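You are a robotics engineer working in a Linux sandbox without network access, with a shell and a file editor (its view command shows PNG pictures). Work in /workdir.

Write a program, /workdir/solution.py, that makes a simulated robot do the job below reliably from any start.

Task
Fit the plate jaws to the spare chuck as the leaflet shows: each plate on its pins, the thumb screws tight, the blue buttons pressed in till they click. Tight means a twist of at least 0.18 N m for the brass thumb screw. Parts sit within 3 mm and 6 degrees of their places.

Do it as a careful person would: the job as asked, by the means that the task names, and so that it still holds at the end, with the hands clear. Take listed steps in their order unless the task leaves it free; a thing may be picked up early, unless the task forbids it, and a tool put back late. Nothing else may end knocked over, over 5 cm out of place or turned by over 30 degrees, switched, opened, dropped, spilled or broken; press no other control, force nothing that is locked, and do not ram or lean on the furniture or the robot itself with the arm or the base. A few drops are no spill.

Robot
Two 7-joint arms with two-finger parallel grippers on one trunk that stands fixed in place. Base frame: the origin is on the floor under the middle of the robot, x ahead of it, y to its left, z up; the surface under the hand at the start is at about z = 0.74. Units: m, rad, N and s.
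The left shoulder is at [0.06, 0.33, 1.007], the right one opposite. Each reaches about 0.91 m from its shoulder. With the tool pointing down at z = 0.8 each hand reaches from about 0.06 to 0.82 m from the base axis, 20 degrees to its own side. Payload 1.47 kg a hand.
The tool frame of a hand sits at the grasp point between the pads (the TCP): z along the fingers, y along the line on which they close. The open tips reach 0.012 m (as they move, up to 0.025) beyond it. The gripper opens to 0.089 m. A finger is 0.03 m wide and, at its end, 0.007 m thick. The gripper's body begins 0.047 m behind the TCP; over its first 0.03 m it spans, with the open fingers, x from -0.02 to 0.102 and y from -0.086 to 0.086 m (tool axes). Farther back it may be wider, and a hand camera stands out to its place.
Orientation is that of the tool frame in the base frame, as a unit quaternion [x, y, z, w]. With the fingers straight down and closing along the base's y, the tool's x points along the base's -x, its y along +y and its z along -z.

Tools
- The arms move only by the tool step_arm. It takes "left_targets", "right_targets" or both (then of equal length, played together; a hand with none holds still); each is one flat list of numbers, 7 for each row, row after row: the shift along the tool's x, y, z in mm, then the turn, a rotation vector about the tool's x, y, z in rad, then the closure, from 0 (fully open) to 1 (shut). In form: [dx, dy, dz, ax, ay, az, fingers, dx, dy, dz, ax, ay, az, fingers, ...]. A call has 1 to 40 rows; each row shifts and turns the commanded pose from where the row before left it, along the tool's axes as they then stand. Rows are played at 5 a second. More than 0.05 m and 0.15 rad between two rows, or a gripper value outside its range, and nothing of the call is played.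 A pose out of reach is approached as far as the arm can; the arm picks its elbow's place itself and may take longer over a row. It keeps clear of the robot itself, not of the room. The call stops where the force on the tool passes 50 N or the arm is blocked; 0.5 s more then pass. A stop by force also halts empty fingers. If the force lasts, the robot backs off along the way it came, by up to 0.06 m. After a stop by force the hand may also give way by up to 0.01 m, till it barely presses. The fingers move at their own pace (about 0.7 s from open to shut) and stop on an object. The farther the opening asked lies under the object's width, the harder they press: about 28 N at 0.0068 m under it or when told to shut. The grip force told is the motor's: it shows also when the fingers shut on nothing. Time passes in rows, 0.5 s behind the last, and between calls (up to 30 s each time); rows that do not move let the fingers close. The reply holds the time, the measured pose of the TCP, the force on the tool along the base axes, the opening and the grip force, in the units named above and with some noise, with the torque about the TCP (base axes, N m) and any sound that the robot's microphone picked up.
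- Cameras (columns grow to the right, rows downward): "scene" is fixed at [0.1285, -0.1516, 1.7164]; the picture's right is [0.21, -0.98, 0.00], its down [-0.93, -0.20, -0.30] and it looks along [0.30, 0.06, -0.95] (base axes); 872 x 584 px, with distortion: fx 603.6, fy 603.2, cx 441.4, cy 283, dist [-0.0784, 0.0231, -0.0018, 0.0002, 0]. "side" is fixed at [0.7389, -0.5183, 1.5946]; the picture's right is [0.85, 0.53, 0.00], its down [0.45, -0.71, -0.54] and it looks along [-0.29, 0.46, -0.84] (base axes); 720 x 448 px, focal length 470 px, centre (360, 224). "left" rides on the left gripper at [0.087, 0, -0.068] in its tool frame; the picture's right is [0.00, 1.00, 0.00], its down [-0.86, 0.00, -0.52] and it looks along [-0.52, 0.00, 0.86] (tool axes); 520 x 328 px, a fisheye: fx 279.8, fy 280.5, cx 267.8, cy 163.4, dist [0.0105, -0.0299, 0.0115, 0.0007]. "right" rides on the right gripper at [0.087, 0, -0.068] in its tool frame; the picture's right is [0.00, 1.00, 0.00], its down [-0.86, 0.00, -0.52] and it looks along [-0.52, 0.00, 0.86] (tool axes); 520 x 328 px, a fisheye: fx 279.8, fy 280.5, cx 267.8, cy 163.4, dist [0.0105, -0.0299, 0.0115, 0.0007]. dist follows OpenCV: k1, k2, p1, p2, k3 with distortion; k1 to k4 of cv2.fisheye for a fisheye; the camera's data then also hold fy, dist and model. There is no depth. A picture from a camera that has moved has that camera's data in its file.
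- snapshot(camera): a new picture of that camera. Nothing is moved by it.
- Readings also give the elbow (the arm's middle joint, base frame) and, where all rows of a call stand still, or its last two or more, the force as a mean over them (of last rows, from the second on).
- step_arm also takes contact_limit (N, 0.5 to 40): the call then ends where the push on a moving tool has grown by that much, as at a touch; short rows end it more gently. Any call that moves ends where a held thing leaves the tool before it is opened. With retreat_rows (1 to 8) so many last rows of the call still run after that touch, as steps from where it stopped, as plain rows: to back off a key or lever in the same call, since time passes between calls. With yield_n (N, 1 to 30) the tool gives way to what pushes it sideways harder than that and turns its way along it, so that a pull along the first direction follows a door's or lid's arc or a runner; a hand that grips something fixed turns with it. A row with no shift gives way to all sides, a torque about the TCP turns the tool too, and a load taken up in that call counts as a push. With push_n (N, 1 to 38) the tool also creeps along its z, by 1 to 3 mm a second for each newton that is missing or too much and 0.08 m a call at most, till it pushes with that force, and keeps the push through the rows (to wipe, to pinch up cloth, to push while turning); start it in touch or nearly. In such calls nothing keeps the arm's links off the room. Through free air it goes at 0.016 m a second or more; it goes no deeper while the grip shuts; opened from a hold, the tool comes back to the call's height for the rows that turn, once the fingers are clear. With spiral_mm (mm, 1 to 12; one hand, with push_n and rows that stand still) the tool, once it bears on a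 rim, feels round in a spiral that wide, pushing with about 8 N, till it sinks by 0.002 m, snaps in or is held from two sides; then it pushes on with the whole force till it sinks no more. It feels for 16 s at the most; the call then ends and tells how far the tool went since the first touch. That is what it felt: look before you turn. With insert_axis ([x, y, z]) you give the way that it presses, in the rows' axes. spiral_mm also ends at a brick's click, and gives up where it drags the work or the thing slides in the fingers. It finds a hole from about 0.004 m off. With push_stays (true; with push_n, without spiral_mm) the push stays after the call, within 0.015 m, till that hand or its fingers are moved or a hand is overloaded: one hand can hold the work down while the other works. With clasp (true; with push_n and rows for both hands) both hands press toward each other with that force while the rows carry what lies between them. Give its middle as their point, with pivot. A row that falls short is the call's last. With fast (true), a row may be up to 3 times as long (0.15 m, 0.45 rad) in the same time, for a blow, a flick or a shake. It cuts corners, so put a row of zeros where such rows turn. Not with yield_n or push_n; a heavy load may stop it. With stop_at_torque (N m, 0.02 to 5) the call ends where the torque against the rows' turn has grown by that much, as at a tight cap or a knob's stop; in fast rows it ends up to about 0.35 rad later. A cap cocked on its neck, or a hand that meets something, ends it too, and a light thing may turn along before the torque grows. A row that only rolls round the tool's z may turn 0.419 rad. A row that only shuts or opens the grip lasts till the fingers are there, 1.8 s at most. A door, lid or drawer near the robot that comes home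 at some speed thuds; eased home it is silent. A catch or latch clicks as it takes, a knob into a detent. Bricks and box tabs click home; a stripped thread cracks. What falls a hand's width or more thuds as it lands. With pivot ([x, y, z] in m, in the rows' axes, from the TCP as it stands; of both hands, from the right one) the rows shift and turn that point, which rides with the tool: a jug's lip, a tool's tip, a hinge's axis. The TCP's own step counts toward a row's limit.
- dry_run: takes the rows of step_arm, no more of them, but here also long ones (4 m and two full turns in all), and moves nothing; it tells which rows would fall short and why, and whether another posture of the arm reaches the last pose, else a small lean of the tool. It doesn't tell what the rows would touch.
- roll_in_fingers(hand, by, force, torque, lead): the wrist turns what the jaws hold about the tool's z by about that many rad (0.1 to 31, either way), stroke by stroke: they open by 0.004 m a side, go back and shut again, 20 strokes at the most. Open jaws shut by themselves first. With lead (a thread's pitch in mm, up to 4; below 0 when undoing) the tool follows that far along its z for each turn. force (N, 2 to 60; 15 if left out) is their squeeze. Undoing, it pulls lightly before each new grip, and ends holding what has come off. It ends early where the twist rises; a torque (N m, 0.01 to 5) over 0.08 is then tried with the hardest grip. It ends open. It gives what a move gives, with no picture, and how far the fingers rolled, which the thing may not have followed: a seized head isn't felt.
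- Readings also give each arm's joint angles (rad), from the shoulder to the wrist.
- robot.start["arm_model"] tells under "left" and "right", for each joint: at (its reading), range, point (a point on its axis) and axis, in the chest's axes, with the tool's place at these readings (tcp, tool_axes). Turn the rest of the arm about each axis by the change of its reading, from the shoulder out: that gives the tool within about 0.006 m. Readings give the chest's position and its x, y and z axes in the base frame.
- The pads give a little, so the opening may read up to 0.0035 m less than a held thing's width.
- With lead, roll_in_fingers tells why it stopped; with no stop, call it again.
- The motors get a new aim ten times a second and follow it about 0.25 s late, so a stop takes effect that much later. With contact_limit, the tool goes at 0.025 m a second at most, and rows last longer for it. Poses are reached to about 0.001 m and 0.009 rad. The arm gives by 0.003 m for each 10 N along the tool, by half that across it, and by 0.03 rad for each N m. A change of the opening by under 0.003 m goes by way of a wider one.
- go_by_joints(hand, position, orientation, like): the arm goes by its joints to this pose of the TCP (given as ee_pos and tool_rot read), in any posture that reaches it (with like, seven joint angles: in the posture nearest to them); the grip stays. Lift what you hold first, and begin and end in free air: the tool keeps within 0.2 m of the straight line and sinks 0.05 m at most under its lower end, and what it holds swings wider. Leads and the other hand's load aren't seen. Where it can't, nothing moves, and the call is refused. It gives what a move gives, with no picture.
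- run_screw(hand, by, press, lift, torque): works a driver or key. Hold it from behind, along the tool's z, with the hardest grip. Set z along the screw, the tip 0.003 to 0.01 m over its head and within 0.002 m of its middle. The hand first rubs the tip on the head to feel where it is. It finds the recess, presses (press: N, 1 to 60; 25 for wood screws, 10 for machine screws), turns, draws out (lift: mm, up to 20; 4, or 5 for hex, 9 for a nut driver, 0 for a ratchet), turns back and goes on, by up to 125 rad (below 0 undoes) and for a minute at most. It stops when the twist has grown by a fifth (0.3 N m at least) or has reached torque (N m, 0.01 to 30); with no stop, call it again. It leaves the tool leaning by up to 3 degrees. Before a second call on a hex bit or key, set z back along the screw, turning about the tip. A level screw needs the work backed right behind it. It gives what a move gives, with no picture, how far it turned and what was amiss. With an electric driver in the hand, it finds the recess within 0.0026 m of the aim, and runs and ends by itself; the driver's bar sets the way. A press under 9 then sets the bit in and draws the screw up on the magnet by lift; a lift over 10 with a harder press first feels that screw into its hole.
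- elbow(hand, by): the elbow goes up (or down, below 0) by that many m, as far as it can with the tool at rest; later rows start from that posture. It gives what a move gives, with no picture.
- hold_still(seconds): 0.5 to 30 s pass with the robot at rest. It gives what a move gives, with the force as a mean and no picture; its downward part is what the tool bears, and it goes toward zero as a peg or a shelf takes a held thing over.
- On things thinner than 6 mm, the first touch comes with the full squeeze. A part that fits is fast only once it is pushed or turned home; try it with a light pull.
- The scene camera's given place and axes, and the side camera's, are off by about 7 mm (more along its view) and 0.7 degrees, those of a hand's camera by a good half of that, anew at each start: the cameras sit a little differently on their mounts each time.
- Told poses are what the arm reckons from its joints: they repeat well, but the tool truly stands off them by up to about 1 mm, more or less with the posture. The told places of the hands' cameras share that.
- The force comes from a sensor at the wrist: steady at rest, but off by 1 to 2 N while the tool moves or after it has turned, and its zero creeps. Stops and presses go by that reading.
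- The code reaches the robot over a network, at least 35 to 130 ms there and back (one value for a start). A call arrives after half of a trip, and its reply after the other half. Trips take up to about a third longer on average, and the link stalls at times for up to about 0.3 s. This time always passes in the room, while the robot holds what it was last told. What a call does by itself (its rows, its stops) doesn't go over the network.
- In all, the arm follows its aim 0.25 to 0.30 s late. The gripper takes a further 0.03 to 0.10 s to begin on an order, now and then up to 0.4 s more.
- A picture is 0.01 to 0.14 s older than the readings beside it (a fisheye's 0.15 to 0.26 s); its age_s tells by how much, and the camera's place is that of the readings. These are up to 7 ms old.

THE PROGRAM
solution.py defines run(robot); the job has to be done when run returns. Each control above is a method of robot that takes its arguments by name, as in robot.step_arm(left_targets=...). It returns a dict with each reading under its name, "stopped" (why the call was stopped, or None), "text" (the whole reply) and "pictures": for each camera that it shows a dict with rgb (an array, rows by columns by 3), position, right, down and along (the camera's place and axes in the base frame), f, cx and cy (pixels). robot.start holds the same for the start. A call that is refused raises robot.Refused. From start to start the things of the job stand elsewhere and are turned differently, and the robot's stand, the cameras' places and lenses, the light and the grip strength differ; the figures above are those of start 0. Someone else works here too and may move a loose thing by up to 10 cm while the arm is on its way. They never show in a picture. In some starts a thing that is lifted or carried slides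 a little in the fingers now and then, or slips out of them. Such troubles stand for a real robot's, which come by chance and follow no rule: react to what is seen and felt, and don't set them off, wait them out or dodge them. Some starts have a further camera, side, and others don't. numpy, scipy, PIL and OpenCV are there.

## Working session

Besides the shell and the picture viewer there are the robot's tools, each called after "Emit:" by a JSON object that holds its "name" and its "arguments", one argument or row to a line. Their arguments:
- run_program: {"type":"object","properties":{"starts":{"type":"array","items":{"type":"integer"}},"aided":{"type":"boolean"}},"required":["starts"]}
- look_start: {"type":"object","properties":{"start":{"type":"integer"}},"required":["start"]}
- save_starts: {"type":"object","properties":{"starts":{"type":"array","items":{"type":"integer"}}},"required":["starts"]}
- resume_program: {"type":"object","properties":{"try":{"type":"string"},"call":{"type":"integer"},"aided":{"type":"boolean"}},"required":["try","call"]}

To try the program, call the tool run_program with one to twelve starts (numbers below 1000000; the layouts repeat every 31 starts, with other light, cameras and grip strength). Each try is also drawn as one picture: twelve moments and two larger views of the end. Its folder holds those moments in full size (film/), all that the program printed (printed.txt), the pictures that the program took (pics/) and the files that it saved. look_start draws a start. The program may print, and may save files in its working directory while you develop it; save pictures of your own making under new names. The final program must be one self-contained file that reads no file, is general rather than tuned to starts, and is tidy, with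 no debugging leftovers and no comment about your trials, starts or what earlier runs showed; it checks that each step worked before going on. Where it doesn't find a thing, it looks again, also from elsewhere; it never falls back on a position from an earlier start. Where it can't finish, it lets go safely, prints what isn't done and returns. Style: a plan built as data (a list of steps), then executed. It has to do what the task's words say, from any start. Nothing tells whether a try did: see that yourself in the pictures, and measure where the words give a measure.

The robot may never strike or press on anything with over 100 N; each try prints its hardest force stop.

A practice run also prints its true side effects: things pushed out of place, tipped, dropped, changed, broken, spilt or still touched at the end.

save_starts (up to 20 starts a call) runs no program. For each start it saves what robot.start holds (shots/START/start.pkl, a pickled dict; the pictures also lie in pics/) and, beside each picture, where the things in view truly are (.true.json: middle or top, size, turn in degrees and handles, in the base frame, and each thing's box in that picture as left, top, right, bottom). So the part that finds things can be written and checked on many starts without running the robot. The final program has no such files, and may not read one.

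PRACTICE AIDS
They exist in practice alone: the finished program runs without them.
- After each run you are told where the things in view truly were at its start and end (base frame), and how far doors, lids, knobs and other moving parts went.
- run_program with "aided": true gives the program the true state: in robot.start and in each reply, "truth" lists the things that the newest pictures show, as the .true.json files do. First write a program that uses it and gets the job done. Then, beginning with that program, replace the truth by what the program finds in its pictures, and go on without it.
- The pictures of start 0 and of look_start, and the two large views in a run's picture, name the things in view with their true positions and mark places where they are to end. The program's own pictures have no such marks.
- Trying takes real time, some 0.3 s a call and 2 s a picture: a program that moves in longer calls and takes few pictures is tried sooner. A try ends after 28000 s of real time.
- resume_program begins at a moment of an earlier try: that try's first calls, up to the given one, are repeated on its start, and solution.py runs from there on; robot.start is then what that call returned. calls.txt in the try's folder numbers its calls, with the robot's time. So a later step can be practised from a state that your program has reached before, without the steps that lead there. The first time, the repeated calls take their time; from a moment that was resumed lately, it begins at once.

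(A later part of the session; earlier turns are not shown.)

```bash
cd /workdir; cat src/a_head.py src/b_view.py src/c_arm.py
```

```text
"""Fit the plate jaws to the spare chuck: four plates, four thumb screws, eight buttons.

Lengths are in metres and angles in radians. Places are given in the board frame: its origin
is on the table where the chuck first stands, x points to the leaflet, y to the plates' side, z up.
"""
from collections.abc import Callable
from dataclasses import dataclass, replace
from functools import cache, partial
from itertools import product

import cv2
import numpy as np
from scipy.ndimage import map_coordinates
from scipy.optimize import least_squares
from scipy.spatial import cKDTree
from scipy.spatial.transform import Rotation

MM = 0.001
DEG = np.pi / 180
UP = np.array([0.0, 0.0, 1.0])


class Trouble(Exception):
    """A step did not work out; it may be tried again."""


# ---------------------------------------------------------------- poses

def turn(vector):
    """Rotation matrix of a rotation vector."""
    return cv2.Rodrigues(np.asarray(vector, float))[0]


def turn_vector(R):
    return Rotation.from_matrix(R).as_rotvec()


def pose(p=(0, 0, 0), R=np.eye(3)):
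    T = np.eye(4)
    T[:3, :3], T[:3, 3] = R, p
    return T


def inverse(T):
    return pose(-T[:3, :3].T @ T[:3, 3], T[:3, :3].T)


def apply(T, points):
    return np.asarray(points) @ T[:3, :3].T + T[:3, 3]


def shifted(T, by):
    T = T.copy()
    T[..., :3, 3] += by
    return T


def unit(v):
    return v / (np.linalg.norm(v, axis=-1, keepdims=True) + 1e-12)


def wrap(angle):
    return (angle + np.pi) % (2 * np.pi) - np.pi


def angle_between(a, b):
    return float(np.arccos(np.clip(np.dot(a, b), -1, 1)))


def ramp(value, zero, one):
    return np.clip((value - zero) / (one - zero), 0, 1)


def circle(count):
    angles = np.linspace(0, 2 * np.pi, count, endpoint=False)
    return np.c_[np.cos(angles), np.sin(angles)]


def across(axis):
    """Two unit vectors square to an axis and to each other."""
    first = unit(np.cross(axis, np.eye(3)[np.abs(axis).argmin(axis=-1)]))
    return np.stack([first, np.cross(axis, first)], axis=-2)


def hand_turn(yaw, tilt=0.0):
    """Fingers down with the camera towards yaw; a tilt above zero raises the camera."""
    c, s = np.cos(tilt), np.sin(tilt)
    return turn(yaw * UP) @ np.array([[c, 0, s], [0, -1, 0], [s, 0, -c]])


def hand_yaw(R):
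    return np.arctan2(R[..., 0, 1], -R[..., 1, 1])


def upright(T):
    return pose(T[:3, 3], hand_turn(hand_yaw(T)))


# ---------------------------------------------------------------- the kit's dimensions

TABLE_HEIGHT = 0.74
BOARD_TOP = 12 * MM
JAW_TOP = 71.8 * MM
JAW_RADIUS = 54 * MM
PIN_HEIGHT = 7 * MM
PLATE_THICKNESS = 10 * MM
PLATE_WIDTH = 55 * MM
PLATE_TOP = JAW_TOP + PLATE_THICKNESS

# Holes as x, y, z, radius.
BUTTON_RACK = np.array([[x, y, 24.6, 3.65] for x, y in product((-99.6, -47.6, 4.4), (-239.1, -187.1, -135.1))
                        if (x, y) != (4.4, -239.1)]) * MM
SCREW_RACK = np.array([[x, y, 33.9, 3.65] for x, y in product((60.4, 118.4), (-220, -150))]) * MM
JAW_HOLES = np.array([[JAW_RADIUS * c, JAW_RADIUS * s, JAW_TOP, 3.25 * MM]
                      for c, s in ((1, 0), (0, 1), (-1, 0), (0, -1))])
RACK_HOLES = np.vstack([BUTTON_RACK, SCREW_RACK])
KIT_HOLES = np.vstack([RACK_HOLES, JAW_HOLES])
JAWS = {"left": 90 * DEG, "right": -90 * DEG, "far": 0.0, "near": 180 * DEG}

# A plate's frame: origin on its top face at the screw hole, x towards its round edge.
PLATE_HOLES = np.array([[0, 0, 0, 3.08], [0, -13, 0, 2.88], [0, 13, 0, 2.88],
                        [21, -36, 0, 3.08], [21, 36, 0, 3.08]]) * MM
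PLATE_MIDDLE = 13.5 * MM
PLATE_OUTLINE = np.array([[r * np.cos(a) - 54, r * np.sin(a), 0] for r, ends in ((95, (-1, 1)), (40, (1, -1)))
                          for a in np.linspace(*ends, 11) * 43.6 * DEG]) * MM

# The board, its lip and its racks as x from, x to, y from, y to, top.
BLOCKS = np.array([[-138.5, 169, -280, 280, 12], [161, 169, -280, 280, 34],
                   [-123, 27.5, -262.5, -112, 24.6], [39.5, 141, -245.5, -125, 33.9]]) * MM
JAW_OUTLINE = np.array([[x, y, 0] for x, y in product((-54, 12), (-19, 19))]) * MM
CHUCK_RADIUS, CHUCK_TOP = 52 * MM, 62 * MM
TABLE_EDGE = -183 * MM
LEAFLET_HEIGHT, LEAFLET_WIDTH, LEAFLET_LEAN = 265 * MM, 425 * MM, 0.58


@dataclass(frozen=True)
class Kind:
    """A screw or a button: its head comes first, then the thinner sections down to its tip.

    A section is (from, to, radius at from, radius at to), along the axis from the head's middle.
    Its knurls and rounded corners make the head look smaller than it is; looks is that section.
    """
    name: str
    count: int
    sections: tuple
    looks: tuple

    @property
    def radius(self):
        return self.sections[0][2]

    @property
    def shoulder(self):
        return self.sections[-1][0]

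    @property
    def tip(self):
        return self.sections[-1][1]


def in_mm(*lengths):
    return tuple(length * MM for length in lengths)


SCREW = Kind("thumb screw", 4, (in_mm(-6, 6, 13, 13), in_mm(6, 11, 6.5, 6.5), in_mm(11, 28, 2.75, 2.75)),
             in_mm(-5.8, 5.8, 12.5, 12.5))
BUTTON = Kind("button", 8, (in_mm(-9, 9, 10, 8.75), in_mm(9, 17, 2.7, 2.7)), in_mm(-8.7, 8.6, 10, 8.65))


@dataclass(eq=False)
class Part:
    """A screw or button: the middle of its head, and its axis from there to its tip."""
    kind: Kind
    centre: np.ndarray
    axis: np.ndarray

    def at(self, along):
        return self.centre + along * self.axis

    def moved(self, T):
        return Part(self.kind, apply(T, self.centre), T[:3, :3] @ self.axis)

    def slices(self, count=3):
        """Rings of points on the surface: for each section, so many rings."""
        ring = circle(16) @ across(self.axis)
        return np.array([[self.at(t) + r * ring for t, r in zip(np.linspace(t0, t1, count), np.linspace(r0, r1, count))]
                         for t0, t1, r0, r1 in self.kind.sections])

    @property
    def lean(self):
        return angle_between(self.axis, -UP)


@dataclass(frozen=True)
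class Socket:
    """A hole of the plate on a jaw: the first takes a screw, the last two take buttons."""
    jaw: str
    index: int

    @property
    def kind(self):
        return BUTTON if self.index else SCREW


def seat_of(chuck, jaw):
    """Pose of a plate that sits on this jaw."""
    R = turn(JAWS[jaw] * UP)
    return chuck @ pose(R @ [JAW_RADIUS, 0, PLATE_TOP], R)


def holes_of(T, holes=PLATE_HOLES):
    return np.c_[apply(T, holes[:, :3]), holes[:, 3]]


def standing(kind, hole, depth):
    """A part that stands with its tip this deep in a hole."""
    return Part(kind, hole[:3] + (kind.tip - depth) * UP, -UP)


# ---------------------------------------------------------------- the hand's dimensions

FULL_GAP = 88.8 * MM
PAD_HALF_WIDTH = 15 * MM
# A finger's outline: distance behind its tip, half its width, its thickness out from the pad's face.
FINGER = np.array([[0, 15.4, 7], [8, 15.4, 7], [14, 16, 13], [34, 16, 13], [42, 20, 20], [57, 20, 35], [80, 20, 50]]) * MM


def tip_reach(gap):
    """How far the finger tips reach beyond the TCP at this opening."""
    return np.sqrt((55 * MM) ** 2 - (gap / 2 - 8.9 * MM) ** 2) - 30.4 * MM


def finger_rings(gap):
    """The corners of the cross sections of the finger on the tool's +y side."""
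    return np.array([[[x, gap / 2 + y, tip_reach(gap) - back] for x, y in ((-w, 0), (w, 0), (w, out), (-w, out))]
                     for back, w, out in FINGER])


# ---------------------------------------------------------------- pictures

class View:
    """A picture of a hand's fisheye camera, with the poses of the camera and of the tool."""

    def __init__(self, picture, camera, tool):
        self.rgb = np.asarray(picture["rgb"])
        self.gray = self.rgb.astype(np.float32).mean(axis=2)
        self.focal = np.array([picture["f"], picture["fy"]])
        self.centre = np.array([picture["cx"], picture["cy"]])
        self.dist = np.asarray(picture["dist"], float)
        self.camera, self.tool = camera, tool
        self.gap, self.wood = FULL_GAP, np.zeros(2)
        self.cache = {}

    @property
    def eye(self):
        return self.camera[:3, 3]

    def spread(self, angle):
        t, k = np.minimum(angle * angle, 2.5), self.dist
        return 1 + t * (k[0] + t * (k[1] + t * (k[2] + t * k[3])))

    def project(self, points, camera=None):
        camera = self.camera if camera is None else camera
        q = (np.asarray(points) - camera[:3, 3]) @ camera[:3, :3]
        r = np.hypot(q[..., 0], q[..., 1]) + 1e-12
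        angle = np.arctan2(r, q[..., 2])
        return q[..., :2] * (angle * self.spread(angle) / r)[..., None] * self.focal + self.centre

    def ray(self, pixels):
        xy = (np.asarray(pixels, float) - self.centre) / self.focal
        r = np.hypot(xy[..., 0], xy[..., 1]) + 1e-12
        angle = r
        for _ in range(6):
            angle = r / self.spread(angle)
        q = np.concatenate([xy * (np.sin(angle) / r)[..., None], np.cos(angle)[..., None]], axis=-1)
        return q @ self.camera[:3, :3].T

    def hit(self, pixels, height):
        """Where the pixels' rays meet the level plane at this height."""
        ray = self.ray(pixels)
        return self.eye + ray * ((height - self.eye[2]) / np.minimum(ray[..., 2], -1e-3))[..., None]

    def inside(self, pixels, border=3):
        rows, columns = self.gray.shape
        return np.all((pixels > border) & (pixels < [columns - 1 - border, rows - 1 - border]), axis=-1)

    def shift(self, by):
        self.camera, self.tool = shifted(self.camera, by), shifted(self.tool, by)

    def hues(self):
        """How much yellower and how much redder than the kit's wood each pixel is."""
        if "hues" not in self.cache:
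            log = np.log(cv2.GaussianBlur(self.rgb.astype(np.float32), (0, 0), 0.6) + 6)
            self.cache["hues"] = np.stack([log[..., 1] - log[..., 2], log[..., 0] - log[..., 1]], axis=-1)
        return np.moveaxis(self.cache["hues"] - self.wood.astype(np.float32), -1, 0)

    def tint(self, kind):
        """From 0 to 1: how much each pixel has the colour of this kind of part."""
        if kind not in self.cache:
            yellow, red = self.hues()
            if kind is SCREW:
                self.cache[kind] = ramp(yellow, 0.12, 0.42) * ramp(red - 0.2 * yellow, 0.35, 0.2)
            else:
                self.cache[kind] = ramp(yellow, -0.5, -0.85) * ramp(np.abs(red - 0.7 * yellow), 0.55, 0.35)
        return self.cache[kind]

    def votes(self, kind, places):
        """From 0 to 1: how much each place shows a lone patch of this kind's colour and size."""
        pixels = self.project(places)
        size = kind.radius * self.focal[0] / np.linalg.norm(places - self.eye, axis=1)
        sums = cv2.integral(self.tint(kind))

        def box(half):
            ends = [np.clip(np.round(pixels + 0.5 + sign * half[:, None]), 0, self.gray.shape[::-1]).astype(int)
                    for sign in (-1, 1)]
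            (x0, y0), (x1, y1) = ends[0].T, ends[1].T
            return np.array([sums[y1, x1] + sums[y0, x0] - sums[y0, x1] - sums[y1, x0], (x1 - x0) * (y1 - y0) + 1e-3])

        inner, outer = box(0.75 * size), box(1.8 * size) - box(1.2 * size)
        return np.clip(inner[0] / inner[1] - 1.5 * outer[0] / (outer[1] + 1), 0, 1) * self.inside(pixels)

    def fingers(self):
        """Mask of the pixels that the hand's own fingers cover."""
        if "fingers" not in self.cache:
            mask = np.zeros(self.gray.shape, np.uint8)
            for side in (-1, 1):
                rings = finger_rings(self.gap) * [1, side, 1]
                for pair in zip(rings, rings[1:]):
                    pixels = self.project(apply(self.tool, np.vstack(pair)))
                    cv2.fillConvexPoly(mask, cv2.convexHull(np.round(pixels).astype(np.int32)), 1)
            self.cache["fingers"] = cv2.dilate(mask, np.ones((5, 5), np.uint8)).astype(np.float32)
        return self.cache["fingers"]

    def dots(self):
        """Pixels of small dark round spots."""
        if "dots" not in self.cache:
            gray = cv2.GaussianBlur(self.gray, (0, 0), 0.6)
            ground = cv2.morphologyEx(gray, cv2.MORPH_CLOSE, cv2.getStructuringElement(cv2.MORPH_ELLIPSE, (23, 23)))
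            depth = (ground - gray) / (ground + 8)
            found = []
            for level in (0.5, 0.3):
                _, _, stats, centres = cv2.connectedComponentsWithStats((depth > level).astype(np.uint8))
                for (_, _, w, h, area), centre in zip(stats[1:], centres[1:]):
                    if (4 <= area <= 400 and max(w, h) <= 2.6 * min(w, h) and area >= 0.55 * w * h
                            and all(np.hypot(*(centre - other)) > 3 for other in found)):
                        found.append(centre)
            self.cache["dots"] = np.array(found).reshape(-1, 2)
        return self.cache["dots"]

    def rim(self, centre, radius, R=np.eye(3), reach=1.6 * MM):
        """Pixel of the middle of a hole's rim near this place, or None if no clean rim shows."""
        ring = circle(24)
        terms = np.c_[ring, np.ones(len(ring))]
        radii = radius + np.linspace(-reach, reach, 33)
        for _ in range(3):
            pixels = self.project(centre + (ring @ R[:, :2].T)[:, None] * radii[:, None])
            if not self.inside(pixels, 1).all():
                return None
            gray = sample(self.gray, pixels)
            slope = cv2.GaussianBlur(np.gradient(gray, axis=1), (0, 0), 1.5, sigmaY=0.01)
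            near = np.abs(np.arange(len(radii)) - slope.argmax(axis=1)[:, None]) < 9
            weight = np.clip(slope - 0.5 * slope.max(axis=1, keepdims=True), 0, None) * near
            edge = (weight * radii).sum(axis=1) / (weight.sum(axis=1) + 1e-9)
            trust = np.ones(len(ring))
            for _ in range(4):
                fit = np.linalg.lstsq(terms * trust[:, None], edge * trust, rcond=None)[0]
                miss = terms @ fit - edge
                trust = 1 / np.sqrt(1 + (miss / (0.15 * MM)) ** 2)
            centre = centre + R[:, :2] @ fit[:2]
        pixel_size = np.linalg.norm(centre - self.eye) / self.focal[0]
        clean = (np.quantile(np.abs(miss), 0.7) < 0.12 * MM + 0.2 * pixel_size
                 and -0.4 * MM - 0.6 * pixel_size < fit[2] - radius < 0.4 * MM + 0.3 * pixel_size
                 and np.median(gray[:, 2] / (gray[:, -1] + 1)) < 0.85)
        return self.project(centre) if clean else None

    def match(self, holes, within, R=np.eye(3)):
        """The holes that show within this distance of their places, and their pixels."""
        kept, pixels = [], []
        for index, hole in enumerate(holes):
            centre, sight = hole[:3], hole[:3] - self.eye
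            if -np.dot(unit(sight), R[:, 2]) < 0.45 or not self.inside(self.project(centre)):
                continue
            starts = [centre]
            if len(self.dots()):
                rays = self.ray(self.dots())
                places = self.eye + rays * (sight @ R[:, 2] / np.minimum(rays @ R[:, 2], -1e-3))[:, None]
                nearest = places[np.linalg.norm(places - centre, axis=1).argmin()]
                if np.linalg.norm(nearest - centre) < within:
                    starts.insert(0, nearest)
            for start in starts:
                pixel = self.rim(start, hole[3], R)
                if pixel is not None and np.linalg.norm(np.cross(self.ray(pixel), sight)) < within:
                    kept.append(index)
                    pixels.append(pixel)
                    break
        return np.array(kept, int), np.array(pixels).reshape(-1, 2)


def sample(image, pixels):
    return map_coordinates(image, [pixels[..., 1], pixels[..., 0]], order=1, mode="nearest")


def nudge(x):
    """The small pose change given by a shift in mm and a rotation vector in mrad."""
    return pose(x[:3] * MM, turn(x[3:6] * 0.001))


def level_nudge(x):
    return pose([x[0] * MM, x[1] * MM, 0], turn(x[2] * 0.01 * UP))


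def find_pattern(view, holes, turned, moved):
    """Match holes to a picture's dots: how many agree, and the level shift and turn that make them agree."""
    best = (0, None)
    if len(view.dots()) < 4:
        return best
    levels, level = np.unique(holes[:, 2], return_inverse=True)
    seen = np.array([view.hit(view.dots(), z)[:, :2] for z in levels])[level]
    for yaw in sorted(np.arange(-turned, turned + 1, 2) * DEG, key=abs):
        votes = seen - (holes[:, :3] @ turn(yaw * UP).T)[:, None, :2]
        tries = votes.reshape(-1, 2)
        tries = tries[np.abs(tries).max(axis=1) < moved]
        misses = np.transpose([cKDTree(own).query(tries)[0] for own in votes])
        scores = np.clip(1.3 - misses / (8 * MM), 0, 1).sum(axis=1)
        if len(tries) and scores.max() > best[0] + 0.05:
            best = (scores.max(), pose([*tries[scores.argmax()], 0], turn(yaw * UP)))
    return best


def wood_hues(view):
    """The hues at places of the board that show in a picture."""
    places = np.array([[x, y, BOARD_TOP] for x, y in product(np.arange(-0.12, 0.15, 0.01), np.arange(-0.25, 0.11, 0.01))
                       if np.hypot(x, y) > 0.09])
    pixels = view.project(places)
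    pixels = pixels[view.inside(pixels) & (sample(view.fingers(), pixels) == 0) & (sample(view.gray, pixels) < 200)]
    return np.array([sample(hue, pixels) for hue in view.hues()])


# ---------------------------------------------------------------- the arms

class Chain:
    """The kinematics of one arm, in the base frame."""

    def __init__(self, start, side):
        model, chest = start["arm_model"][side], np.array(start["chest position"])
        self.at, self.limits = np.array(model["at"]), np.array(model["range"])
        self.points, self.axes = np.array(model["point"]) + chest, unit(np.array(model["axis"]))
        self.tool = pose(model["tcp"] + chest, Rotation.from_matrix(np.transpose(model["tool_axes"])).as_matrix())
        self.sense = self.axes[0, 2]

    def forward(self, q):
        T, points, axes = np.eye(4), [], []
        for point, axis, angle in zip(self.points, self.axes, q - self.at):
            points.append(apply(T, point))
            axes.append(T[:3, :3] @ axis)
            R = turn(axis * angle)
            T = T @ pose(point - R @ point, R)
        return T @ self.tool, np.array(points), np.array(axes)

    def bearing(self, p):
        return np.arctan2(p[1] - self.points[0, 1], p[0] - self.points[0, 0])

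    def posture(self, T):
        """Joint angles for this pose with the elbow up, or None if they come near a limit."""
        bearing = self.bearing(T[:3, 3])
        q = np.array([self.sense * bearing, 0.2, 0, 1.9, 0, 1.1, self.sense * wrap(bearing - hand_yaw(T[:3, :3]))])
        free = [0, 1, 3, 4, 5, 6]
        for _ in range(18):
            now, points, axes = self.forward(q)
            miss = np.r_[T[:3, 3] - now[:3, 3], 0.3 * cv2.Rodrigues(T[:3, :3] @ now[:3, :3].T)[0][:, 0]]
            if np.linalg.norm(miss) < 0.5 * MM:
                easy = 0.65 < q[3] < 2.95 and abs(q[4]) < 1.7 and 0.25 < q[5] < 2.6 and abs(q[6]) < 2.7
                return q if easy and abs(q[1]) < 1.8 else None
            J = np.vstack([np.cross(axes, now[:3, 3] - points).T, 0.3 * axes.T])[:, free]
            step = np.linalg.solve(J.T @ J + 1e-4 * np.eye(6), J.T @ miss)
            q[free] += step * min(1, 0.4 / np.abs(step).max())
        return None


class Arm:
    """One arm with its hand and camera; takes and gives poses in the board frame."""

    def __init__(self, robot, side):
        self.robot, self.side = robot, side
        self.chain = Chain(robot.start, side)
        self.board = pose([0.5, 0, TABLE_HEIGHT])
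        self.closure = 0.0
        self.reply = robot.start
        self.aim = self.measured()
        picture = robot.start["pictures"][side]
        self.told_mount = inverse(self.chain.tool) @ pose(picture["position"], camera_axes(picture))
        self.mount = self.told_mount
        self.wood = np.zeros(2)
        self.postures, self.failed = {}, []

    def reading(self, name):
        return np.array(self.reply[f"{self.side}_{name}"])

    def measured(self):
        return pose(self.reading("ee_pos"), Rotation.from_quat(self.reading("tool_rot")).as_matrix())

    @property
    def pose(self):
        return inverse(self.board) @ self.measured()

    @property
    def gap(self):
        return float(self.reading("finger_gap"))

    @property
    def force(self):
        return self.board[:3, :3].T @ self.reading("ft_force")

    def heard(self, sound):
        return sound in str(self.reply.get("heard", ""))

    def bearing(self, p):
        """The direction from the shoulder to a place."""
        return self.chain.bearing(apply(self.board, p)) - np.arctan2(self.board[1, 0], self.board[0, 0])

    def posture(self, T):
        """The joint angles for about this pose, or None."""
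        T = self.board @ T
        key = tuple(np.round(T[:3] / [0.04, 0.04, 0.04, 20 * MM]).ravel())
        if key not in self.postures:
            self.postures[key] = self.chain.posture(T)
        return self.postures[key]

    def reaches(self, T):
        return self.posture(T) is not None

    def eased(self, T):
        """The pose through which the hand comes to this one: a steep hand travels upright."""
        return upright(T) if -T[2, 2] < np.cos(35 * DEG) and self.reaches(upright(T)) else T

    def can_work_at(self, T, terrain):
        """Whether the hand can come down to this pose, with the wrist and the forearm clear of the terrain."""
        twist = wrap(hand_yaw(T) - self.bearing(T[:3, 3]))
        if abs(twist) > 2.7 or not (self.reaches(T) and self.reaches(shifted(T, 70 * MM * UP))):
            return False
        elbow, wrist = apply(inverse(self.board), self.chain.forward(self.posture(T))[1][3:5])
        ball = unit(np.array([[0, 0, -1], *np.c_[circle(8), -np.ones(8)], *np.c_[circle(8), np.zeros(8)]])) * 58 * MM
        return terrain.room(np.linspace(wrist, elbow, 6)[:, None] + ball).min() > 5 * MM

    def distrust(self, poses):
        """For each pose, how many poses like it have failed."""
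        return sum((np.linalg.norm(poses[..., :3, 3] - T[:3, 3], axis=-1) < 25 * MM)
                   & (np.sum(poses[..., :3, :3] * T[:3, :3], axis=(-1, -2)) > 1 + 2 * np.cos(18 * DEG)) for T in self.failed)

    def take(self, reply, kept=False):
        """Note a reply. Unless the aim is known to be kept, the tool's pose is the new aim."""
        self.reply = reply
        if reply["stopped"] or not kept:
            self.aim = self.measured()
        return reply

    def play(self, steps=(), rest=1, **options):
        """Send one row for each step: a base frame pose for the tool, or a closure for the fingers."""
        steps = list(steps) + [None] * rest
        for first in range(0, len(steps), 40):
            aim, closure, rows = self.aim, self.closure, []
            for step in steps[first:first + 40]:
                last, aim = aim, step if np.ndim(step) else aim
                closure = step if np.isscalar(step) else closure
                change = inverse(last) @ aim
                rows += [*change[:3, 3] / MM, *turn_vector(change[:3, :3]), closure]
            reply = self.robot.step_arm(**{f"{self.side}_targets": [float(x) for x in rows]}, **options)
            self.aim, self.closure = aim, closure
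            if self.take(reply, kept="push_n" not in options)["stopped"]:
                break
        return self.reply

    def way(self, start, goal, stride):
        """Poses along a straight line; the hand turns the way round that its last joint allows."""
        ends = []
        for T in (start, goal):
            bearing, yaw = self.chain.bearing(T[:3, 3]), hand_yaw(T[:3, :3])
            ends.append((bearing - wrap(bearing - yaw), turn(-yaw * UP) @ T[:3, :3]))
        (yaw0, lean0), (yaw1, lean1) = ends
        lean, shift = turn_vector(lean0.T @ lean1), goal[:3, 3] - start[:3, 3]
        count = max(np.linalg.norm(shift) / stride, np.hypot(yaw1 - yaw0, np.linalg.norm(lean)) / 0.13, 1)
        return [pose(start[:3, 3] + s * shift, turn((yaw0 + s * (yaw1 - yaw0)) * UP) @ lean0 @ turn(s * lean))
                for s in np.linspace(0, 1, int(np.ceil(count - 0.02)) + 1)[1:]]

    def aims(self, goals, stride):
        aims = [self.aim]
        for goal in goals:
            aims += self.way(aims[-1], self.board @ goal, stride)
        return aims[1:]

    def move(self, *goals, stride=40 * MM, **options):
        return self.play(self.aims(goals, stride), **options)

    def glide(self, goals, stride):
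        """Move through free air; gives whether the tool arrived. What it misses its aim by corrects the later moves."""
        if self.move(*goals, stride=stride)["stopped"]:
            raise Trouble(f"the {self.side} arm was {self.reply['stopped']}")
        off = inverse(self.aim) @ self.measured()
        miss = max(np.linalg.norm(off[:3, 3]) / MM, np.linalg.norm(turn_vector(off[:3, :3])) / (0.6 * DEG))
        share = 1.0 if miss > 1.4 else 0.5
        self.aim = self.aim @ pose(share * off[:3, 3], turn(share * turn_vector(off[:3, :3])))
        return miss < 5

    def fly(self, *goals, stride=40 * MM):
        """Glide through these poses. Turning the hand lowers the elbow, so a long way goes in stages with a lift after each."""
        poses = inverse(self.board) @ self.aims(goals, stride)
        for stage in np.array_split(poses, 1 + len(poses) // 18):
            arrived = self.glide(stage, 1.1 * stride)
            if len(poses) > 8:
                self.lift_elbow()
        if not (arrived or self.glide(goals[-1:], stride)):
            self.failed.append(goals[-1])
            raise Trouble(f"the {self.side} arm falls short of a pose")

    def lift_elbow(self):
        postures = self.posture(self.pose), self.reading("joint angles")
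        if postures[0] is not None:
            high, now = (self.chain.forward(q)[1][3, 2] for q in postures)
            if high - now > 30 * MM:
                self.take(self.robot.elbow(hand=self.side, by=float(high - now)))

    def feel(self, goal, force):
        """Move slowly until the tool is there or meets this force; gives how far it still is from there."""
        self.move(goal, stride=5 * MM, contact_limit=force)
        return np.linalg.norm(self.pose[:3, 3] - goal[:3, 3])

    def swing(self, goal):
        """Go to a pose in free air by the joints, which also puts the elbow back up."""
        T = self.board @ goal
        q = self.chain.posture(T)
        if q is None:
            raise Trouble(f"the {self.side} arm cannot reach a pose")
        self.take(self.robot.go_by_joints(hand=self.side, position=T[:3, 3].tolist(), like=q.tolist(),
                                          orientation=Rotation.from_matrix(T[:3, :3]).as_quat().tolist()))

    def set_gap(self, gap, now=True):
        self.closure = closure_for(gap)
        if now:
            self.play()

    def view_of(self, picture):
        axes = camera_axes(picture) @ self.told_mount[:3, :3].T
        tool = inverse(self.board) @ pose(self.reading("ee_pos"), axes)
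        view = View(picture, tool @ self.mount, tool)
        view.gap, view.wood = self.gap, self.wood
        return view

    def look(self):
        return self.view_of(self.robot.snapshot(camera=self.side)["pictures"][self.side])

    def looking_at(self, target, yaw, tilt, distance):
        """Tool pose that puts the target in the middle of the picture."""
        R = hand_turn(yaw, tilt)
        return pose(target - R @ apply(self.told_mount, [0, 0, distance]), R)

    def calibrate(self, views):
        """Fit the camera's seat on the hand and the board's pose to the holes in several views."""
        for view in views:
            score, found = find_pattern(view, KIT_HOLES, turned=2, moved=40 * MM)
            if score >= 5:
                view.camera = inverse(found) @ view.camera
        for within, least in ((7 * MM, 2), (4 * MM, 2), (3 * MM, 3), (1.5 * MM, 3)):
            matches = [view.match(KIT_HOLES, within) for view in views]
            if sum(len(kept) >= 4 for kept, _ in matches) < least:
                raise Trouble(f"the {self.side} camera shows too few holes")

            def tools(x):
                return [shifted(inverse(nudge(x[6:12])) @ view.tool, own * MM)
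                        for view, own in zip(views, x[12:].reshape(-1, 3))]

            def misses(x):
                mount = self.mount @ nudge(x[:6])
                return np.concatenate([(view.project(KIT_HOLES[kept, :3], tool @ mount) - pixels).ravel()
                                       for view, tool, (kept, pixels) in zip(views, tools(x), matches)]
                                      + [x[:6] * 0.01, x[9:11] * 0.2, x[12:] * 0.4,
                                         [0.5 * (x[8] + (self.board[2, 3] - TABLE_HEIGHT) / MM)]])

            x = least_squares(misses, np.zeros(12 + 3 * len(views)), loss="soft_l1", f_scale=0.3).x
            self.mount, self.board = self.mount @ nudge(x[:6]), self.board @ nudge(x[6:12])
            for view, tool in zip(views, tools(x)):
                view.tool, view.camera = inverse(nudge(x[6:12])) @ view.tool, tool @ self.mount
        self.wood = np.median(np.hstack([wood_hues(view) for view in views]), axis=1) + self.wood
        for view in views:
            view.tool, view.wood = view.camera @ inverse(self.mount), self.wood


def closure_for(gap):
    return float(np.clip(1 - gap / FULL_GAP, 0, 1))


def camera_axes(picture):
    return Rotation.from_matrix(np.transpose([picture["right"], picture["down"], picture["along"]])).as_matrix()
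```

```bash
cd /workdir; cat src/d_terrain.py src/e_parts.py src/f_plates.py
```

```text
# ---------------------------------------------------------------- what stands on the table

class Terrain:
    """The height of whatever stands on the table, on a grid of 1 mm; all counts as solid down to the table."""
    CORNER, SHAPE = (-0.36, -0.62), (900, 1240)
    MARGINS = in_mm(1, 2, 3, 5, 8)

    def __init__(self, heights=None):
        self.heights = np.zeros(self.SHAPE, np.float32) if heights is None else heights.copy()
        self.holes = RACK_HOLES
        self.grown = None

    @classmethod
    def cells(cls, points):
        return np.stack([np.clip((points[..., k] - cls.CORNER[k]) / MM + 0.5, 0, cls.SHAPE[k] - 1).astype(np.int32)
                         for k in (0, 1)], axis=-1)

    def height(self, points):
        cells = self.cells(points)
        return self.heights[cells[..., 0], cells[..., 1]]

    def add(self, points, top=None):
        """Stand a solid on the table: the hull of these points, as high as the highest."""
        cells = self.cells(points)
        (x0, y0), (x1, y1) = cells.min(axis=0), cells.max(axis=0) + 1
        mask = np.zeros((x1 - x0, y1 - y0), np.uint8)
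        cv2.fillConvexPoly(mask, cv2.convexHull((cells - [x0, y0])[:, ::-1].astype(np.int32)), 1)
        area = self.heights[x0:x1, y0:y1]
        np.maximum(area, mask * (points[:, 2].max() if top is None else top), out=area)
        self.grown = None

    def lift(self, heights):
        np.maximum(self.heights, heights, out=self.heights, casting="unsafe")
        self.grown = None

    def add_part(self, part):
        for rings in part.slices():
            for pair in zip(rings, rings[1:]):
                self.add(np.vstack(pair))

    def add_plate(self, plate, berth=0.0):
        outline = apply(plate, PLATE_OUTLINE)[:, None] + np.c_[circle(8) * berth, np.zeros(8)]
        for k in range(len(outline) // 2 - 1):
            self.add(np.vstack(outline[[k, k + 1, -k - 2, -k - 1]]))

    def add_chuck(self, chuck):
        self.add(chuck[:2, 3] + circle(32) * CHUCK_RADIUS, CHUCK_TOP)
        for seat in (seat_of(chuck, jaw) for jaw in JAWS):
            self.add(apply(seat, JAW_OUTLINE), JAW_TOP)
            for pin in holes_of(seat)[1:3]:
                self.add(pin[:2] + circle(8) * pin[3], JAW_TOP + PIN_HEIGHT)

    def overhangs(self, points):
        """Whether a jaw or a plate on it would stop these low points on their way straight up."""
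        return points[:, 2].min() < CHUCK_TOP - 10 * MM and self.height(points[:, None, :2] + circle(8) * 3 * MM).max() > 70 * MM

    def room(self, points):
        """The widest margin that each point keeps sideways, and a part of it upwards; 0 if none."""
        if self.grown is None:
            discs = [cv2.getStructuringElement(cv2.MORPH_ELLIPSE, (2 * round(margin / MM) + 1,) * 2) for margin in self.MARGINS]
            self.grown = [cv2.dilate(self.heights, disc).ravel() + np.float32(0.4 * (margin + MM))
                          for disc, margin in zip(discs, self.MARGINS)]
        cells = self.cells(points)
        cells, z = cells[..., 0] * self.SHAPE[1] + cells[..., 1], points[..., 2]
        room = np.full(z.shape, self.MARGINS[-1])
        near = z <= self.grown[-1][cells]
        cells, z = cells[near], z[near]
        room[near] = np.r_[0, self.MARGINS][sum(z > grown[cells] for grown in self.grown)]
        return room

    def clearance(self, poses, points):
        """For each pose of the hand, the widest margin that all these points of it keep."""
        poses, points = poses.astype(np.float32), np.c_[points, np.ones(len(points))].astype(np.float32)
        return np.concatenate([self.room(np.moveaxis(some[:, :3] @ points.T, 1, 2)).min(axis=1)
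                               for some in np.array_split(poses, 1 + len(poses) * len(points) // 50000)])


def bare_board():
    """The board with its racks; beyond the table's near edge a slope keeps the hands off the robot's stand."""
    terrain = Terrain()
    terrain.lift(0.8 * (TABLE_EDGE - 20 * MM - Terrain.CORNER[0] - np.arange(Terrain.SHAPE[0]) * MM)[:, None])
    for x0, x1, y0, y1, top in BLOCKS:
        terrain.add(np.array([[x, y, top] for x, y in product((x0, x1), (y0, y1))]))
    return terrain


def add_cloths(terrain, views):
    """Add the cores of large coloured things round the board, as far up as all views agree on them."""
    step, masks = 3, []
    xs, ys = (corner + np.arange(0, size, step) * MM for corner, size in zip(Terrain.CORNER, Terrain.SHAPE))
    grid = np.stack(np.meshgrid(xs, ys, indexing="ij"), axis=-1)
    beside = (terrain.height(grid) == 0) & (grid[..., 0] > TABLE_EDGE) & (np.abs(grid[..., 1]) > 0.27)
    for view in views:
        yellow, red = view.hues()
        masks.append(((np.abs(red + 0.12) > 0.3) | (yellow < -0.6)).astype(np.float32))
    for z in np.arange(4, 41, 6) * MM:
        points, seen, plain = np.c_[grid[beside], np.full(beside.sum(), z)], 0, 0
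        for view, mask in zip(views, masks):
            pixels = view.project(points)
            shown = view.inside(pixels) & (sample(view.fingers(), pixels) == 0)
            shown &= np.linalg.norm(points[:, :2] - view.eye[:2], axis=1) < view.eye[2]
            seen, plain = seen + shown, plain + shown * (1 - sample(mask, pixels))
        solid = np.zeros(beside.shape, np.uint8)
        solid[beside] = (seen > 0) & (plain < 0.5 + 0.1 * seen)
        solid = cv2.erode(solid, cv2.getStructuringElement(cv2.MORPH_ELLIPSE, (9, 9)))
        for outline in cv2.findContours(solid, cv2.RETR_EXTERNAL, cv2.CHAIN_APPROX_SIMPLE)[0]:
            corners = grid[outline[:, 0, 1], outline[:, 0, 0]]
            terrain.add((corners[:, None] + circle(8) * 6 * MM).reshape(-1, 2), max(z, 20 * MM) + 2 * MM)


def add_leaflet(terrain, views):
    """Add the leaning leaflet: it lies in the plane where the views of its coloured drawings meet."""
    eyes, rays, labels = [], [], []
    for index, view in enumerate(views):
        for label, kind in enumerate((SCREW, BUTTON)):
            _, _, stats, centres = cv2.connectedComponentsWithStats((view.tint(kind) > 0.35).astype(np.uint8))
            own = view.ray(centres[1:][(stats[1:, 4] >= 6) & (stats[1:, 4] < 250)])
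            eyes += [view.eye] * len(own)
            rays += list(own)
            labels += [(index, label)] * len(own)
    eyes, rays, labels = np.array(eyes), np.array(rays), np.array(labels)

    def meetings(foot, slope, within):
        normal = np.array([1, -slope, -LEAFLET_LEAN])
        points = eyes + rays * ((foot - eyes @ normal) / np.maximum(rays @ normal, 0.05))[:, None]
        kept = np.flatnonzero((points[:, 2] > 40 * MM) & (points[:, 2] < LEAFLET_HEIGHT) & (rays @ normal > 0.05))
        pairs = kept[cKDTree(np.c_[points[kept], labels[kept, 1]]).query_pairs(within, output_type="ndarray")]
        pairs = pairs[labels[pairs[:, 0], 0] != labels[pairs[:, 1], 0]]
        return points, pairs

    def score(plane):
        points, pairs = meetings(*plane, 4 * MM)
        return np.sum(1 - np.linalg.norm(points[pairs[:, 0]] - points[pairs[:, 1]], axis=1) / (4 * MM))

    best = max(product(np.arange(0.17, 0.36, 0.005), np.arange(-0.3, 0.31, 0.03)), key=score)
    best = max(product(best[0] + np.arange(-4, 5) * MM, best[1] + np.arange(-3, 4) * 0.01), key=score)
    (foot, slope), ends = (BLOCKS[0, 1] + 20 * MM, 0), (-1, 1)
    if score(best) > 40:
        (foot, slope), (points, pairs) = best, meetings(*best, 2.5 * MM)
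        drawings = points[np.unique(pairs)]
        first = np.quantile(drawings[:, 1] + slope * (drawings[:, 0] - foot), 0.02) - 29 * MM
        ends = (first, first + LEAFLET_WIDTH)
    x, y = np.indices(Terrain.SHAPE) * MM + np.reshape(Terrain.CORNER, (2, 1, 1))
    along = y + slope * (x - foot)
    terrain.lift(np.clip((x - foot - slope * y + 3 * MM) / LEAFLET_LEAN, 0, LEAFLET_HEIGHT)
                 * ((along > ends[0]) & (along < ends[1])))


# ---------------------------------------------------------------- finding screws and buttons

OUTLINE_NORMALS = circle(48)[:25]
SPOKES = 32


def off_outline(sections, centres, axes, eyes, rays):
    """By how much each ray passes outside the part's outline; poses along the first axis, rays along the second."""
    end_on = axes @ rays.T
    side_on = np.sqrt(np.maximum(1 - end_on ** 2, 1e-8))
    offsets = eyes - centres[:, None]
    offsets = offsets - (offsets * rays).sum(axis=-1, keepdims=True) * rays
    along = (offsets * axes[:, None]).sum(axis=-1) / side_on
    beside = np.sqrt(np.maximum((offsets ** 2).sum(axis=-1) - along ** 2, 0))
    cos, sin = OUTLINE_NORMALS.T
    lengthwise = side_on[..., None] * cos
    round_about = np.sqrt(1 - lengthwise ** 2)
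    reach = along[..., None] * cos + beside[..., None] * sin
    return np.min([(reach - np.maximum(t0 * lengthwise + r0 * round_about, t1 * lengthwise + r1 * round_about)).max(axis=-1)
                   for t0, t1, r0, r1 in sections], axis=0)


def coloured(kind):
    """The sections that have the part's colour: all but the steel shank."""
    return kind.looks, *kind.sections[1:-1]


def outlines(kind):
    """The outlines that show as edges: of the coloured body, and of either face of the head."""
    t0, t1, r0, r1 = kind.looks
    return coloured(kind), [(t0, t0, r0, r0)], [(t1, t1, r1, r1)]


def edges_in(view, part, which, within=None, held=False):
    """Edge points near one of the part's outlines, or else where its colour ends: eye, ray, weight, which."""
    kind, sections = part.kind, outlines(part.kind)[which]
    middle = part.at(sections[0][0]) if which else part.centre
    sight = middle - view.eye
    pixel_size = np.linalg.norm(sight) / view.focal[0]
    radii = np.arange(3 * MM, kind.radius + 9 * MM, pixel_size / 3)
    spokes = circle(SPOKES) @ across(unit(sight))
    points = middle + spokes[:, None] * radii[:, None]
    pixels = view.project(points)
    colours = cv2.remap(view.rgb.astype(np.float32), *pixels.astype(np.float32).transpose(2, 0, 1), cv2.INTER_CUBIC)
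    steps = np.linalg.norm(cv2.GaussianBlur(np.gradient(colours, axis=1), (0, 0), 1.5, sigmaY=0.01), axis=2) * 3
    tint, index = sample(view.tint(kind), pixels), np.arange(len(radii))
    beyond = tint[:, np.minimum(index + 6, index[-1])]
    before = np.max([tint[:, np.maximum(index - back, 0)] for back in (3, 6, 9)], axis=0)
    likely = np.sqrt(steps) * (beyond if which else 1 - beyond)
    if within:
        rays = unit(points[:, ::6] - view.eye).reshape(-1, 3)
        off = off_outline(sections, part.centre[None], part.axis[None], view.eye, rays).reshape(len(spokes), -1)
        off = np.array([np.interp(radii, radii[::6], row, right=1) for row in off])
        likely *= (0.4 + 0.6 * before) * np.exp(-0.5 * (off / within) ** 2)
    else:
        likely *= before
    likely[:, 1:-1] *= (steps[:, 1:-1] >= steps[:, :-2]) & (steps[:, 1:-1] >= steps[:, 2:])
    likely[:, [0, -1]] = 0
    rows, best = np.arange(len(spokes)), likely.argmax(axis=1)
    ends, pixels = points[rows, best], pixels[rows, best]
    keep = (likely[rows, best] > 1.1) & view.inside(pixels) & (held | (sample(view.fingers(), pixels) == 0))
    rays = unit(ends - view.eye)
    if which:
        keep &= off_outline(coloured(kind), part.centre[None], part.axis[None], view.eye, rays)[0] < -3 * pixel_size
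    trust = ramp(likely[rows, best], 0, 3) / (0.2 * MM + 0.3 * pixel_size)
    return np.c_[np.tile(view.eye, (len(rays), 1)), rays, trust, np.full(len(rays), which)][keep]


def fit_outline(kind, centres, axes, edges, rounds=8, firm=(0.02, 0.02, 0.3)):
    """Fit several poses to the edges at once; firm holds them near their start (per mm aside and up, per rad)."""
    def moved(x):
        return centres + x[:, :3] * MM, unit(axes + (x[:, None, 3:] @ sideways)[:, 0] * 0.1)

    def misses(x):
        poses = moved(x)
        return np.hstack([off_outline(sections, *poses, own[:, :3], own[:, 3:6]) * own[:, 6]
                          for sections, own in groups if len(own)])

    groups = [(sections, edges[edges[:, 7] == which]) for which, sections in enumerate(outlines(kind))]
    sideways, x = across(axes), np.zeros((len(axes), 5))
    stiffness = np.repeat([firm[0], firm[1], firm[2] * 0.1], [2, 1, 2]) ** 2
    for scale in np.geomspace(3, 1, rounds):
        miss = misses(x)
        J = np.stack([(misses(x + step) - miss) / 0.1 for step in 0.1 * np.eye(5)], axis=-1)
        weighted = np.swapaxes(J / (1 + (miss / scale) ** 2)[..., None], 1, 2)
        normal = weighted @ J + np.diag(stiffness + 0.3)
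        x -= np.clip(np.linalg.solve(normal, weighted @ miss[..., None] + (stiffness * x)[..., None])[..., 0], -3, 3)
    return *moved(x), 1 / (1 + misses(x) ** 2)


def shank_shown(views, part):
    """How clearly a steel shank shows where this pose puts it, from 0 up."""
    t0, t1, radius, _ = part.kind.sections[-1]
    contrasts = []
    for view in views:
        line = np.array([part.at(t) for t in np.linspace(t0 + 2 * MM, t1 - MM, 6)])
        rays = unit(line - view.eye)
        behind = rays[0] @ part.axis > 0
        shown = off_outline(coloured(part.kind), part.centre[None], part.axis[None], view.eye, rays)[0] > MM
        sideways = unit(np.cross(rays, part.axis))
        pixels = view.project(line[:, None] + sideways[:, None] * (np.array([-2, -0.6, 0, 0.6, 2]) * radius)[:, None])
        keep = (shown | ~behind) & view.inside(pixels).all(axis=1) & (sample(view.fingers(), pixels).max(axis=1) == 0)
        colours = np.stack([np.log(sample(view.gray, pixels) + 10), *(2 * sample(hue, pixels) for hue in view.hues())], -1)
        steps = np.linalg.norm(colours[:, 1:4, None] - colours[:, None, [0, 4]], axis=-1).min(axis=2).max(axis=1)
        contrasts += list((np.minimum(steps, 0.6) - sample(view.tint(part.kind), pixels[:, 2]) * 0.3 - 0.2)[keep])
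    return np.sum(contrasts) / (len(contrasts) + 6)


def rest_gap(part, ground):
    """How far the part floats over what it rests on; below 0, how far it sinks in."""
    rings = part.slices(5)
    in_hole = np.linalg.norm(ground.holes[:, :2] - part.at(part.kind.tip)[:2], axis=1).min() < 4 * MM
    points = (rings[:-1] if in_hole and part.lean < 25 * DEG else rings).reshape(-1, 3)
    gaps = points[:, 2:] - ground.height(points[:, None, :2] + circle(8) * 3 * MM)
    return float(np.clip(0, gaps.min(), gaps.max(axis=1).min()))


def refine(views, part, held=False, **options):
    """Fit a pose to the edges near its outlines; gives the part and the share of its outline that edges bear out."""
    for within in (2.5 * MM, 1.5 * MM):
        edges = np.vstack([edges_in(view, part, which, within, held) for view in views
                           for which in (0, 1 if (part.centre - view.eye) @ part.axis > 0 else 2)])
        if len(edges) < 12:
            return part, 0.0
        edges = edges[np.argsort(edges[:, 7], kind="stable")]
        centres, axes, agreement = fit_outline(part.kind, part.centre[None], part.axis[None], edges, 5, **options)
        part = Part(part.kind, centres[0], axes[0])
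    return part, agreement[0] @ np.where(edges[:, 7] == 0, 1, 0.4) / (SPOKES * len(views))


def fit_part(views, kind, centre, ground):
    """The pose that best explains the colour patch at this place, and how well it does."""
    rough = Part(kind, centre, -UP)
    edges = np.vstack([edges_in(view, rough, 0) for view in views])
    if len(edges) < 24:
        return rough, 0.0
    axes = unit(np.vstack([-UP, np.c_[circle(5), -np.ones(5)], np.c_[circle(8)[:4], np.zeros(4)]]))
    centres, axes, agreement = fit_outline(kind, np.tile(centre, (len(axes), 1)), axes, edges[::1 + len(edges) // 130])
    order, starts = np.argsort(-agreement.mean(axis=1)), []
    for k in order:
        if (agreement[k].mean() > agreement[order[0]].mean() - 0.12 and len(starts) < 2
                and all(abs(axes[k] @ other.axis) < 0.96 for other in starts)):
            starts.append(Part(kind, centres[k], axes[k]))
    fits = [(*refine(views, Part(kind, start.centre, sense * start.axis)), 0) for start in starts for sense in (1, -1)]
    fits += [(*refine(views, Part(kind, starts[0].centre, axis), firm=(0.02, 0.02, 1000)), 0.04) for axis in (UP, -UP)]

    def merit(fit):
        part, share, bonus = fit
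        floating = np.clip(abs(rest_gap(part, ground)) - 1.5 * MM, 0, 6 * MM)
        return share + bonus + 0.5 * shank_shown(views, part) - 40 * floating

    return max(fits, key=merit)[:2]


def showing(views, part, ground):
    """The views that have a free sight of the part's head."""
    def free(view):
        pixel = view.project(part.centre)
        sight = part.centre + np.linspace(15 * MM, 120 * MM, 22)[:, None] * unit(view.eye - part.centre)
        return (view.inside(pixel, 8) and sample(view.fingers(), pixel[None])[0] == 0
                and np.all(sight[:, 2] > ground.height(sight)))

    return [view for view in views if free(view)]


def borne_out(views, part, within=3 * MM):
    """The part as these views show it, if it is still about where it was; else None."""
    seen, share = refine(views, part, firm=(0.1, 5, 8))
    still = np.linalg.norm(seen.centre - part.centre) < within and angle_between(seen.axis, part.axis) < 14 * DEG
    return seen if still and share > 0.3 else None


def find_parts(views, kind, ground, places, known):
    """The parts of this kind, other than the known ones, that two or more views show near these places."""
    def explain(part):
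        for view, row in zip(views, votes):
            sight = part.centre - view.eye
            row[np.linalg.norm(np.cross(unit(places - view.eye), sight), axis=1) < kind.radius + 4 * MM] = 0

    votes = np.array([view.votes(kind, places) for view in views])
    keep = votes.sum(axis=0) > 0.9
    votes, places, found = votes[:, keep], places[keep], []
    for part in known:
        explain(part)
    while votes.size and votes.sum(axis=0).max() > 0.9:
        best = votes.sum(axis=0).argmax()
        rough = Part(kind, places[best], -UP)
        voters = [view for view, vote in zip(views, votes[:, best]) if vote > 0.25]
        dazzled = [view for view in showing(views, rough, ground)
                   if view not in voters and sample(view.gray, view.project(rough.centre[None]))[0] > 205]
        part, share = fit_part(voters + dazzled, kind, rough.centre, ground) if len(voters) > 1 else (rough, 0)
        good = share + 0.25 * np.sort(votes[:, best])[-3:].mean() > 0.62 and abs(rest_gap(part, ground)) < 8 * MM
        votes[:, np.linalg.norm(places - rough.centre, axis=1) < 12 * MM] = 0
        if good and all(np.linalg.norm(part.centre - other.centre) > 15 * MM for other in known + found):
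            part.axis = next((axis for axis in (UP, -UP) if angle_between(part.axis, axis) < 4 * DEG), part.axis)
            found.append(part)
            explain(part)
    return found


def places_over(ground, low, high):
    """Places on a grid between two corners where the middle of a head could be."""
    grid = np.stack(np.meshgrid(*(np.arange(a, b, 4 * MM) for a, b in zip(low, high))), axis=-1).reshape(-1, 2)
    return np.vstack([np.c_[grid, ground.height(grid) + lift] for lift in np.arange(6, 36, 5.5) * MM])


# ---------------------------------------------------------------- finding plates

def fit_plate(views, guess, within=4 * MM, firm=0.0):
    """The pose of the plate whose holes show near this guess, or None; firm holds its height and tilt."""
    for within in (within, 1.5 * MM):
        matches = [(view, *view.match(holes_of(guess), within, guess[:3, :3])) for view in views]
        matches = [match for match in matches if len(match[1]) >= 2]
        shown = {hole for _, kept, _ in matches for hole in kept}
        if len(shown) < 3 or not shown & {3, 4}:
            return None

        def misses(x):
            holes = holes_of(guess @ nudge(x))[:, :3]
            return np.concatenate([(view.project(holes[kept]) - pixels).ravel() for view, kept, pixels in matches]
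                                  + [x[2:5] * (firm + np.array([0, 0.01, 0.01]))])

        fit = least_squares(misses, np.zeros(6), loss="soft_l1", f_scale=0.3)
        guess = guess @ nudge(fit.x)
    return guess if np.quantile(np.abs(fit.fun), 0.7) < 1.0 else None


def plate_guesses(view):
    """Level poses that put a plate's holes on dots of the picture."""
    guesses = []
    for height in in_mm(12, 22, 30, 42, 60, 82):
        dots = view.hit(view.dots(), height)
        tree = cKDTree(dots)
        for i, j in tree.query_pairs(29 * MM):
            middle, along = (dots[i] + dots[j]) / 2, dots[j] - dots[i]
            if np.linalg.norm(along) > 22 * MM and tree.query(middle)[0] < 2 * MM:
                for side in (-1, 1):
                    guess = pose(middle, turn((np.arctan2(along[1], along[0]) + side * np.pi / 2) * UP))
                    misses = tree.query(holes_of(guess)[:, :3])[0]
                    if misses[3:].min() < 7 * MM:
                        guesses.append((np.minimum(misses, 7 * MM).sum(), guess, view))
    return guesses


def find_plates(views, ground):
    found = []
    for _, guess, view in sorted((guess for view in views for guess in plate_guesses(view)), key=lambda g: g[0]):
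        sight = unit(guess[:3, 3] - view.eye)
        if all(np.linalg.norm(np.cross(sight, plate[:3, 3] - view.eye)) > 15 * MM for plate in found):
            plate = fit_plate([view], guess, 7 * MM)
            if plate is not None and plate[2, 2] > 0.7 and -10 * MM < plate[2, 3] < 120 * MM:
                better = fit_plate(views, plate, 5 * MM)
                plate = plate if better is None else better
                if np.quantile(apply(plate, PLATE_OUTLINE)[:, 2] - ground.height(apply(plate, PLATE_OUTLINE)), 0.15) > 3 * MM:
                    found.append(plate)
    return found


def register(view, holes):
    """Correct a view's poses by the known holes that it shows; gives how many those are."""
    for within in (3 * MM, 1.5 * MM):
        kept, pixels = view.match(holes, within)
        if len(kept) < 2:
            return 0

        def change(x):
            about = pose(view.tool[:3, 3])
            return about @ nudge(x) @ inverse(about)

        def misses(x):
            return np.r_[(view.project(holes[kept, :3], change(x) @ view.camera) - pixels).ravel(), x[:3] * 0.15, x[3:] * 0.06]

        correction = change(least_squares(misses, np.zeros(6), loss="soft_l1", f_scale=0.3).x)
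        view.camera, view.tool = correction @ view.camera, correction @ view.tool
    return len(kept)
```

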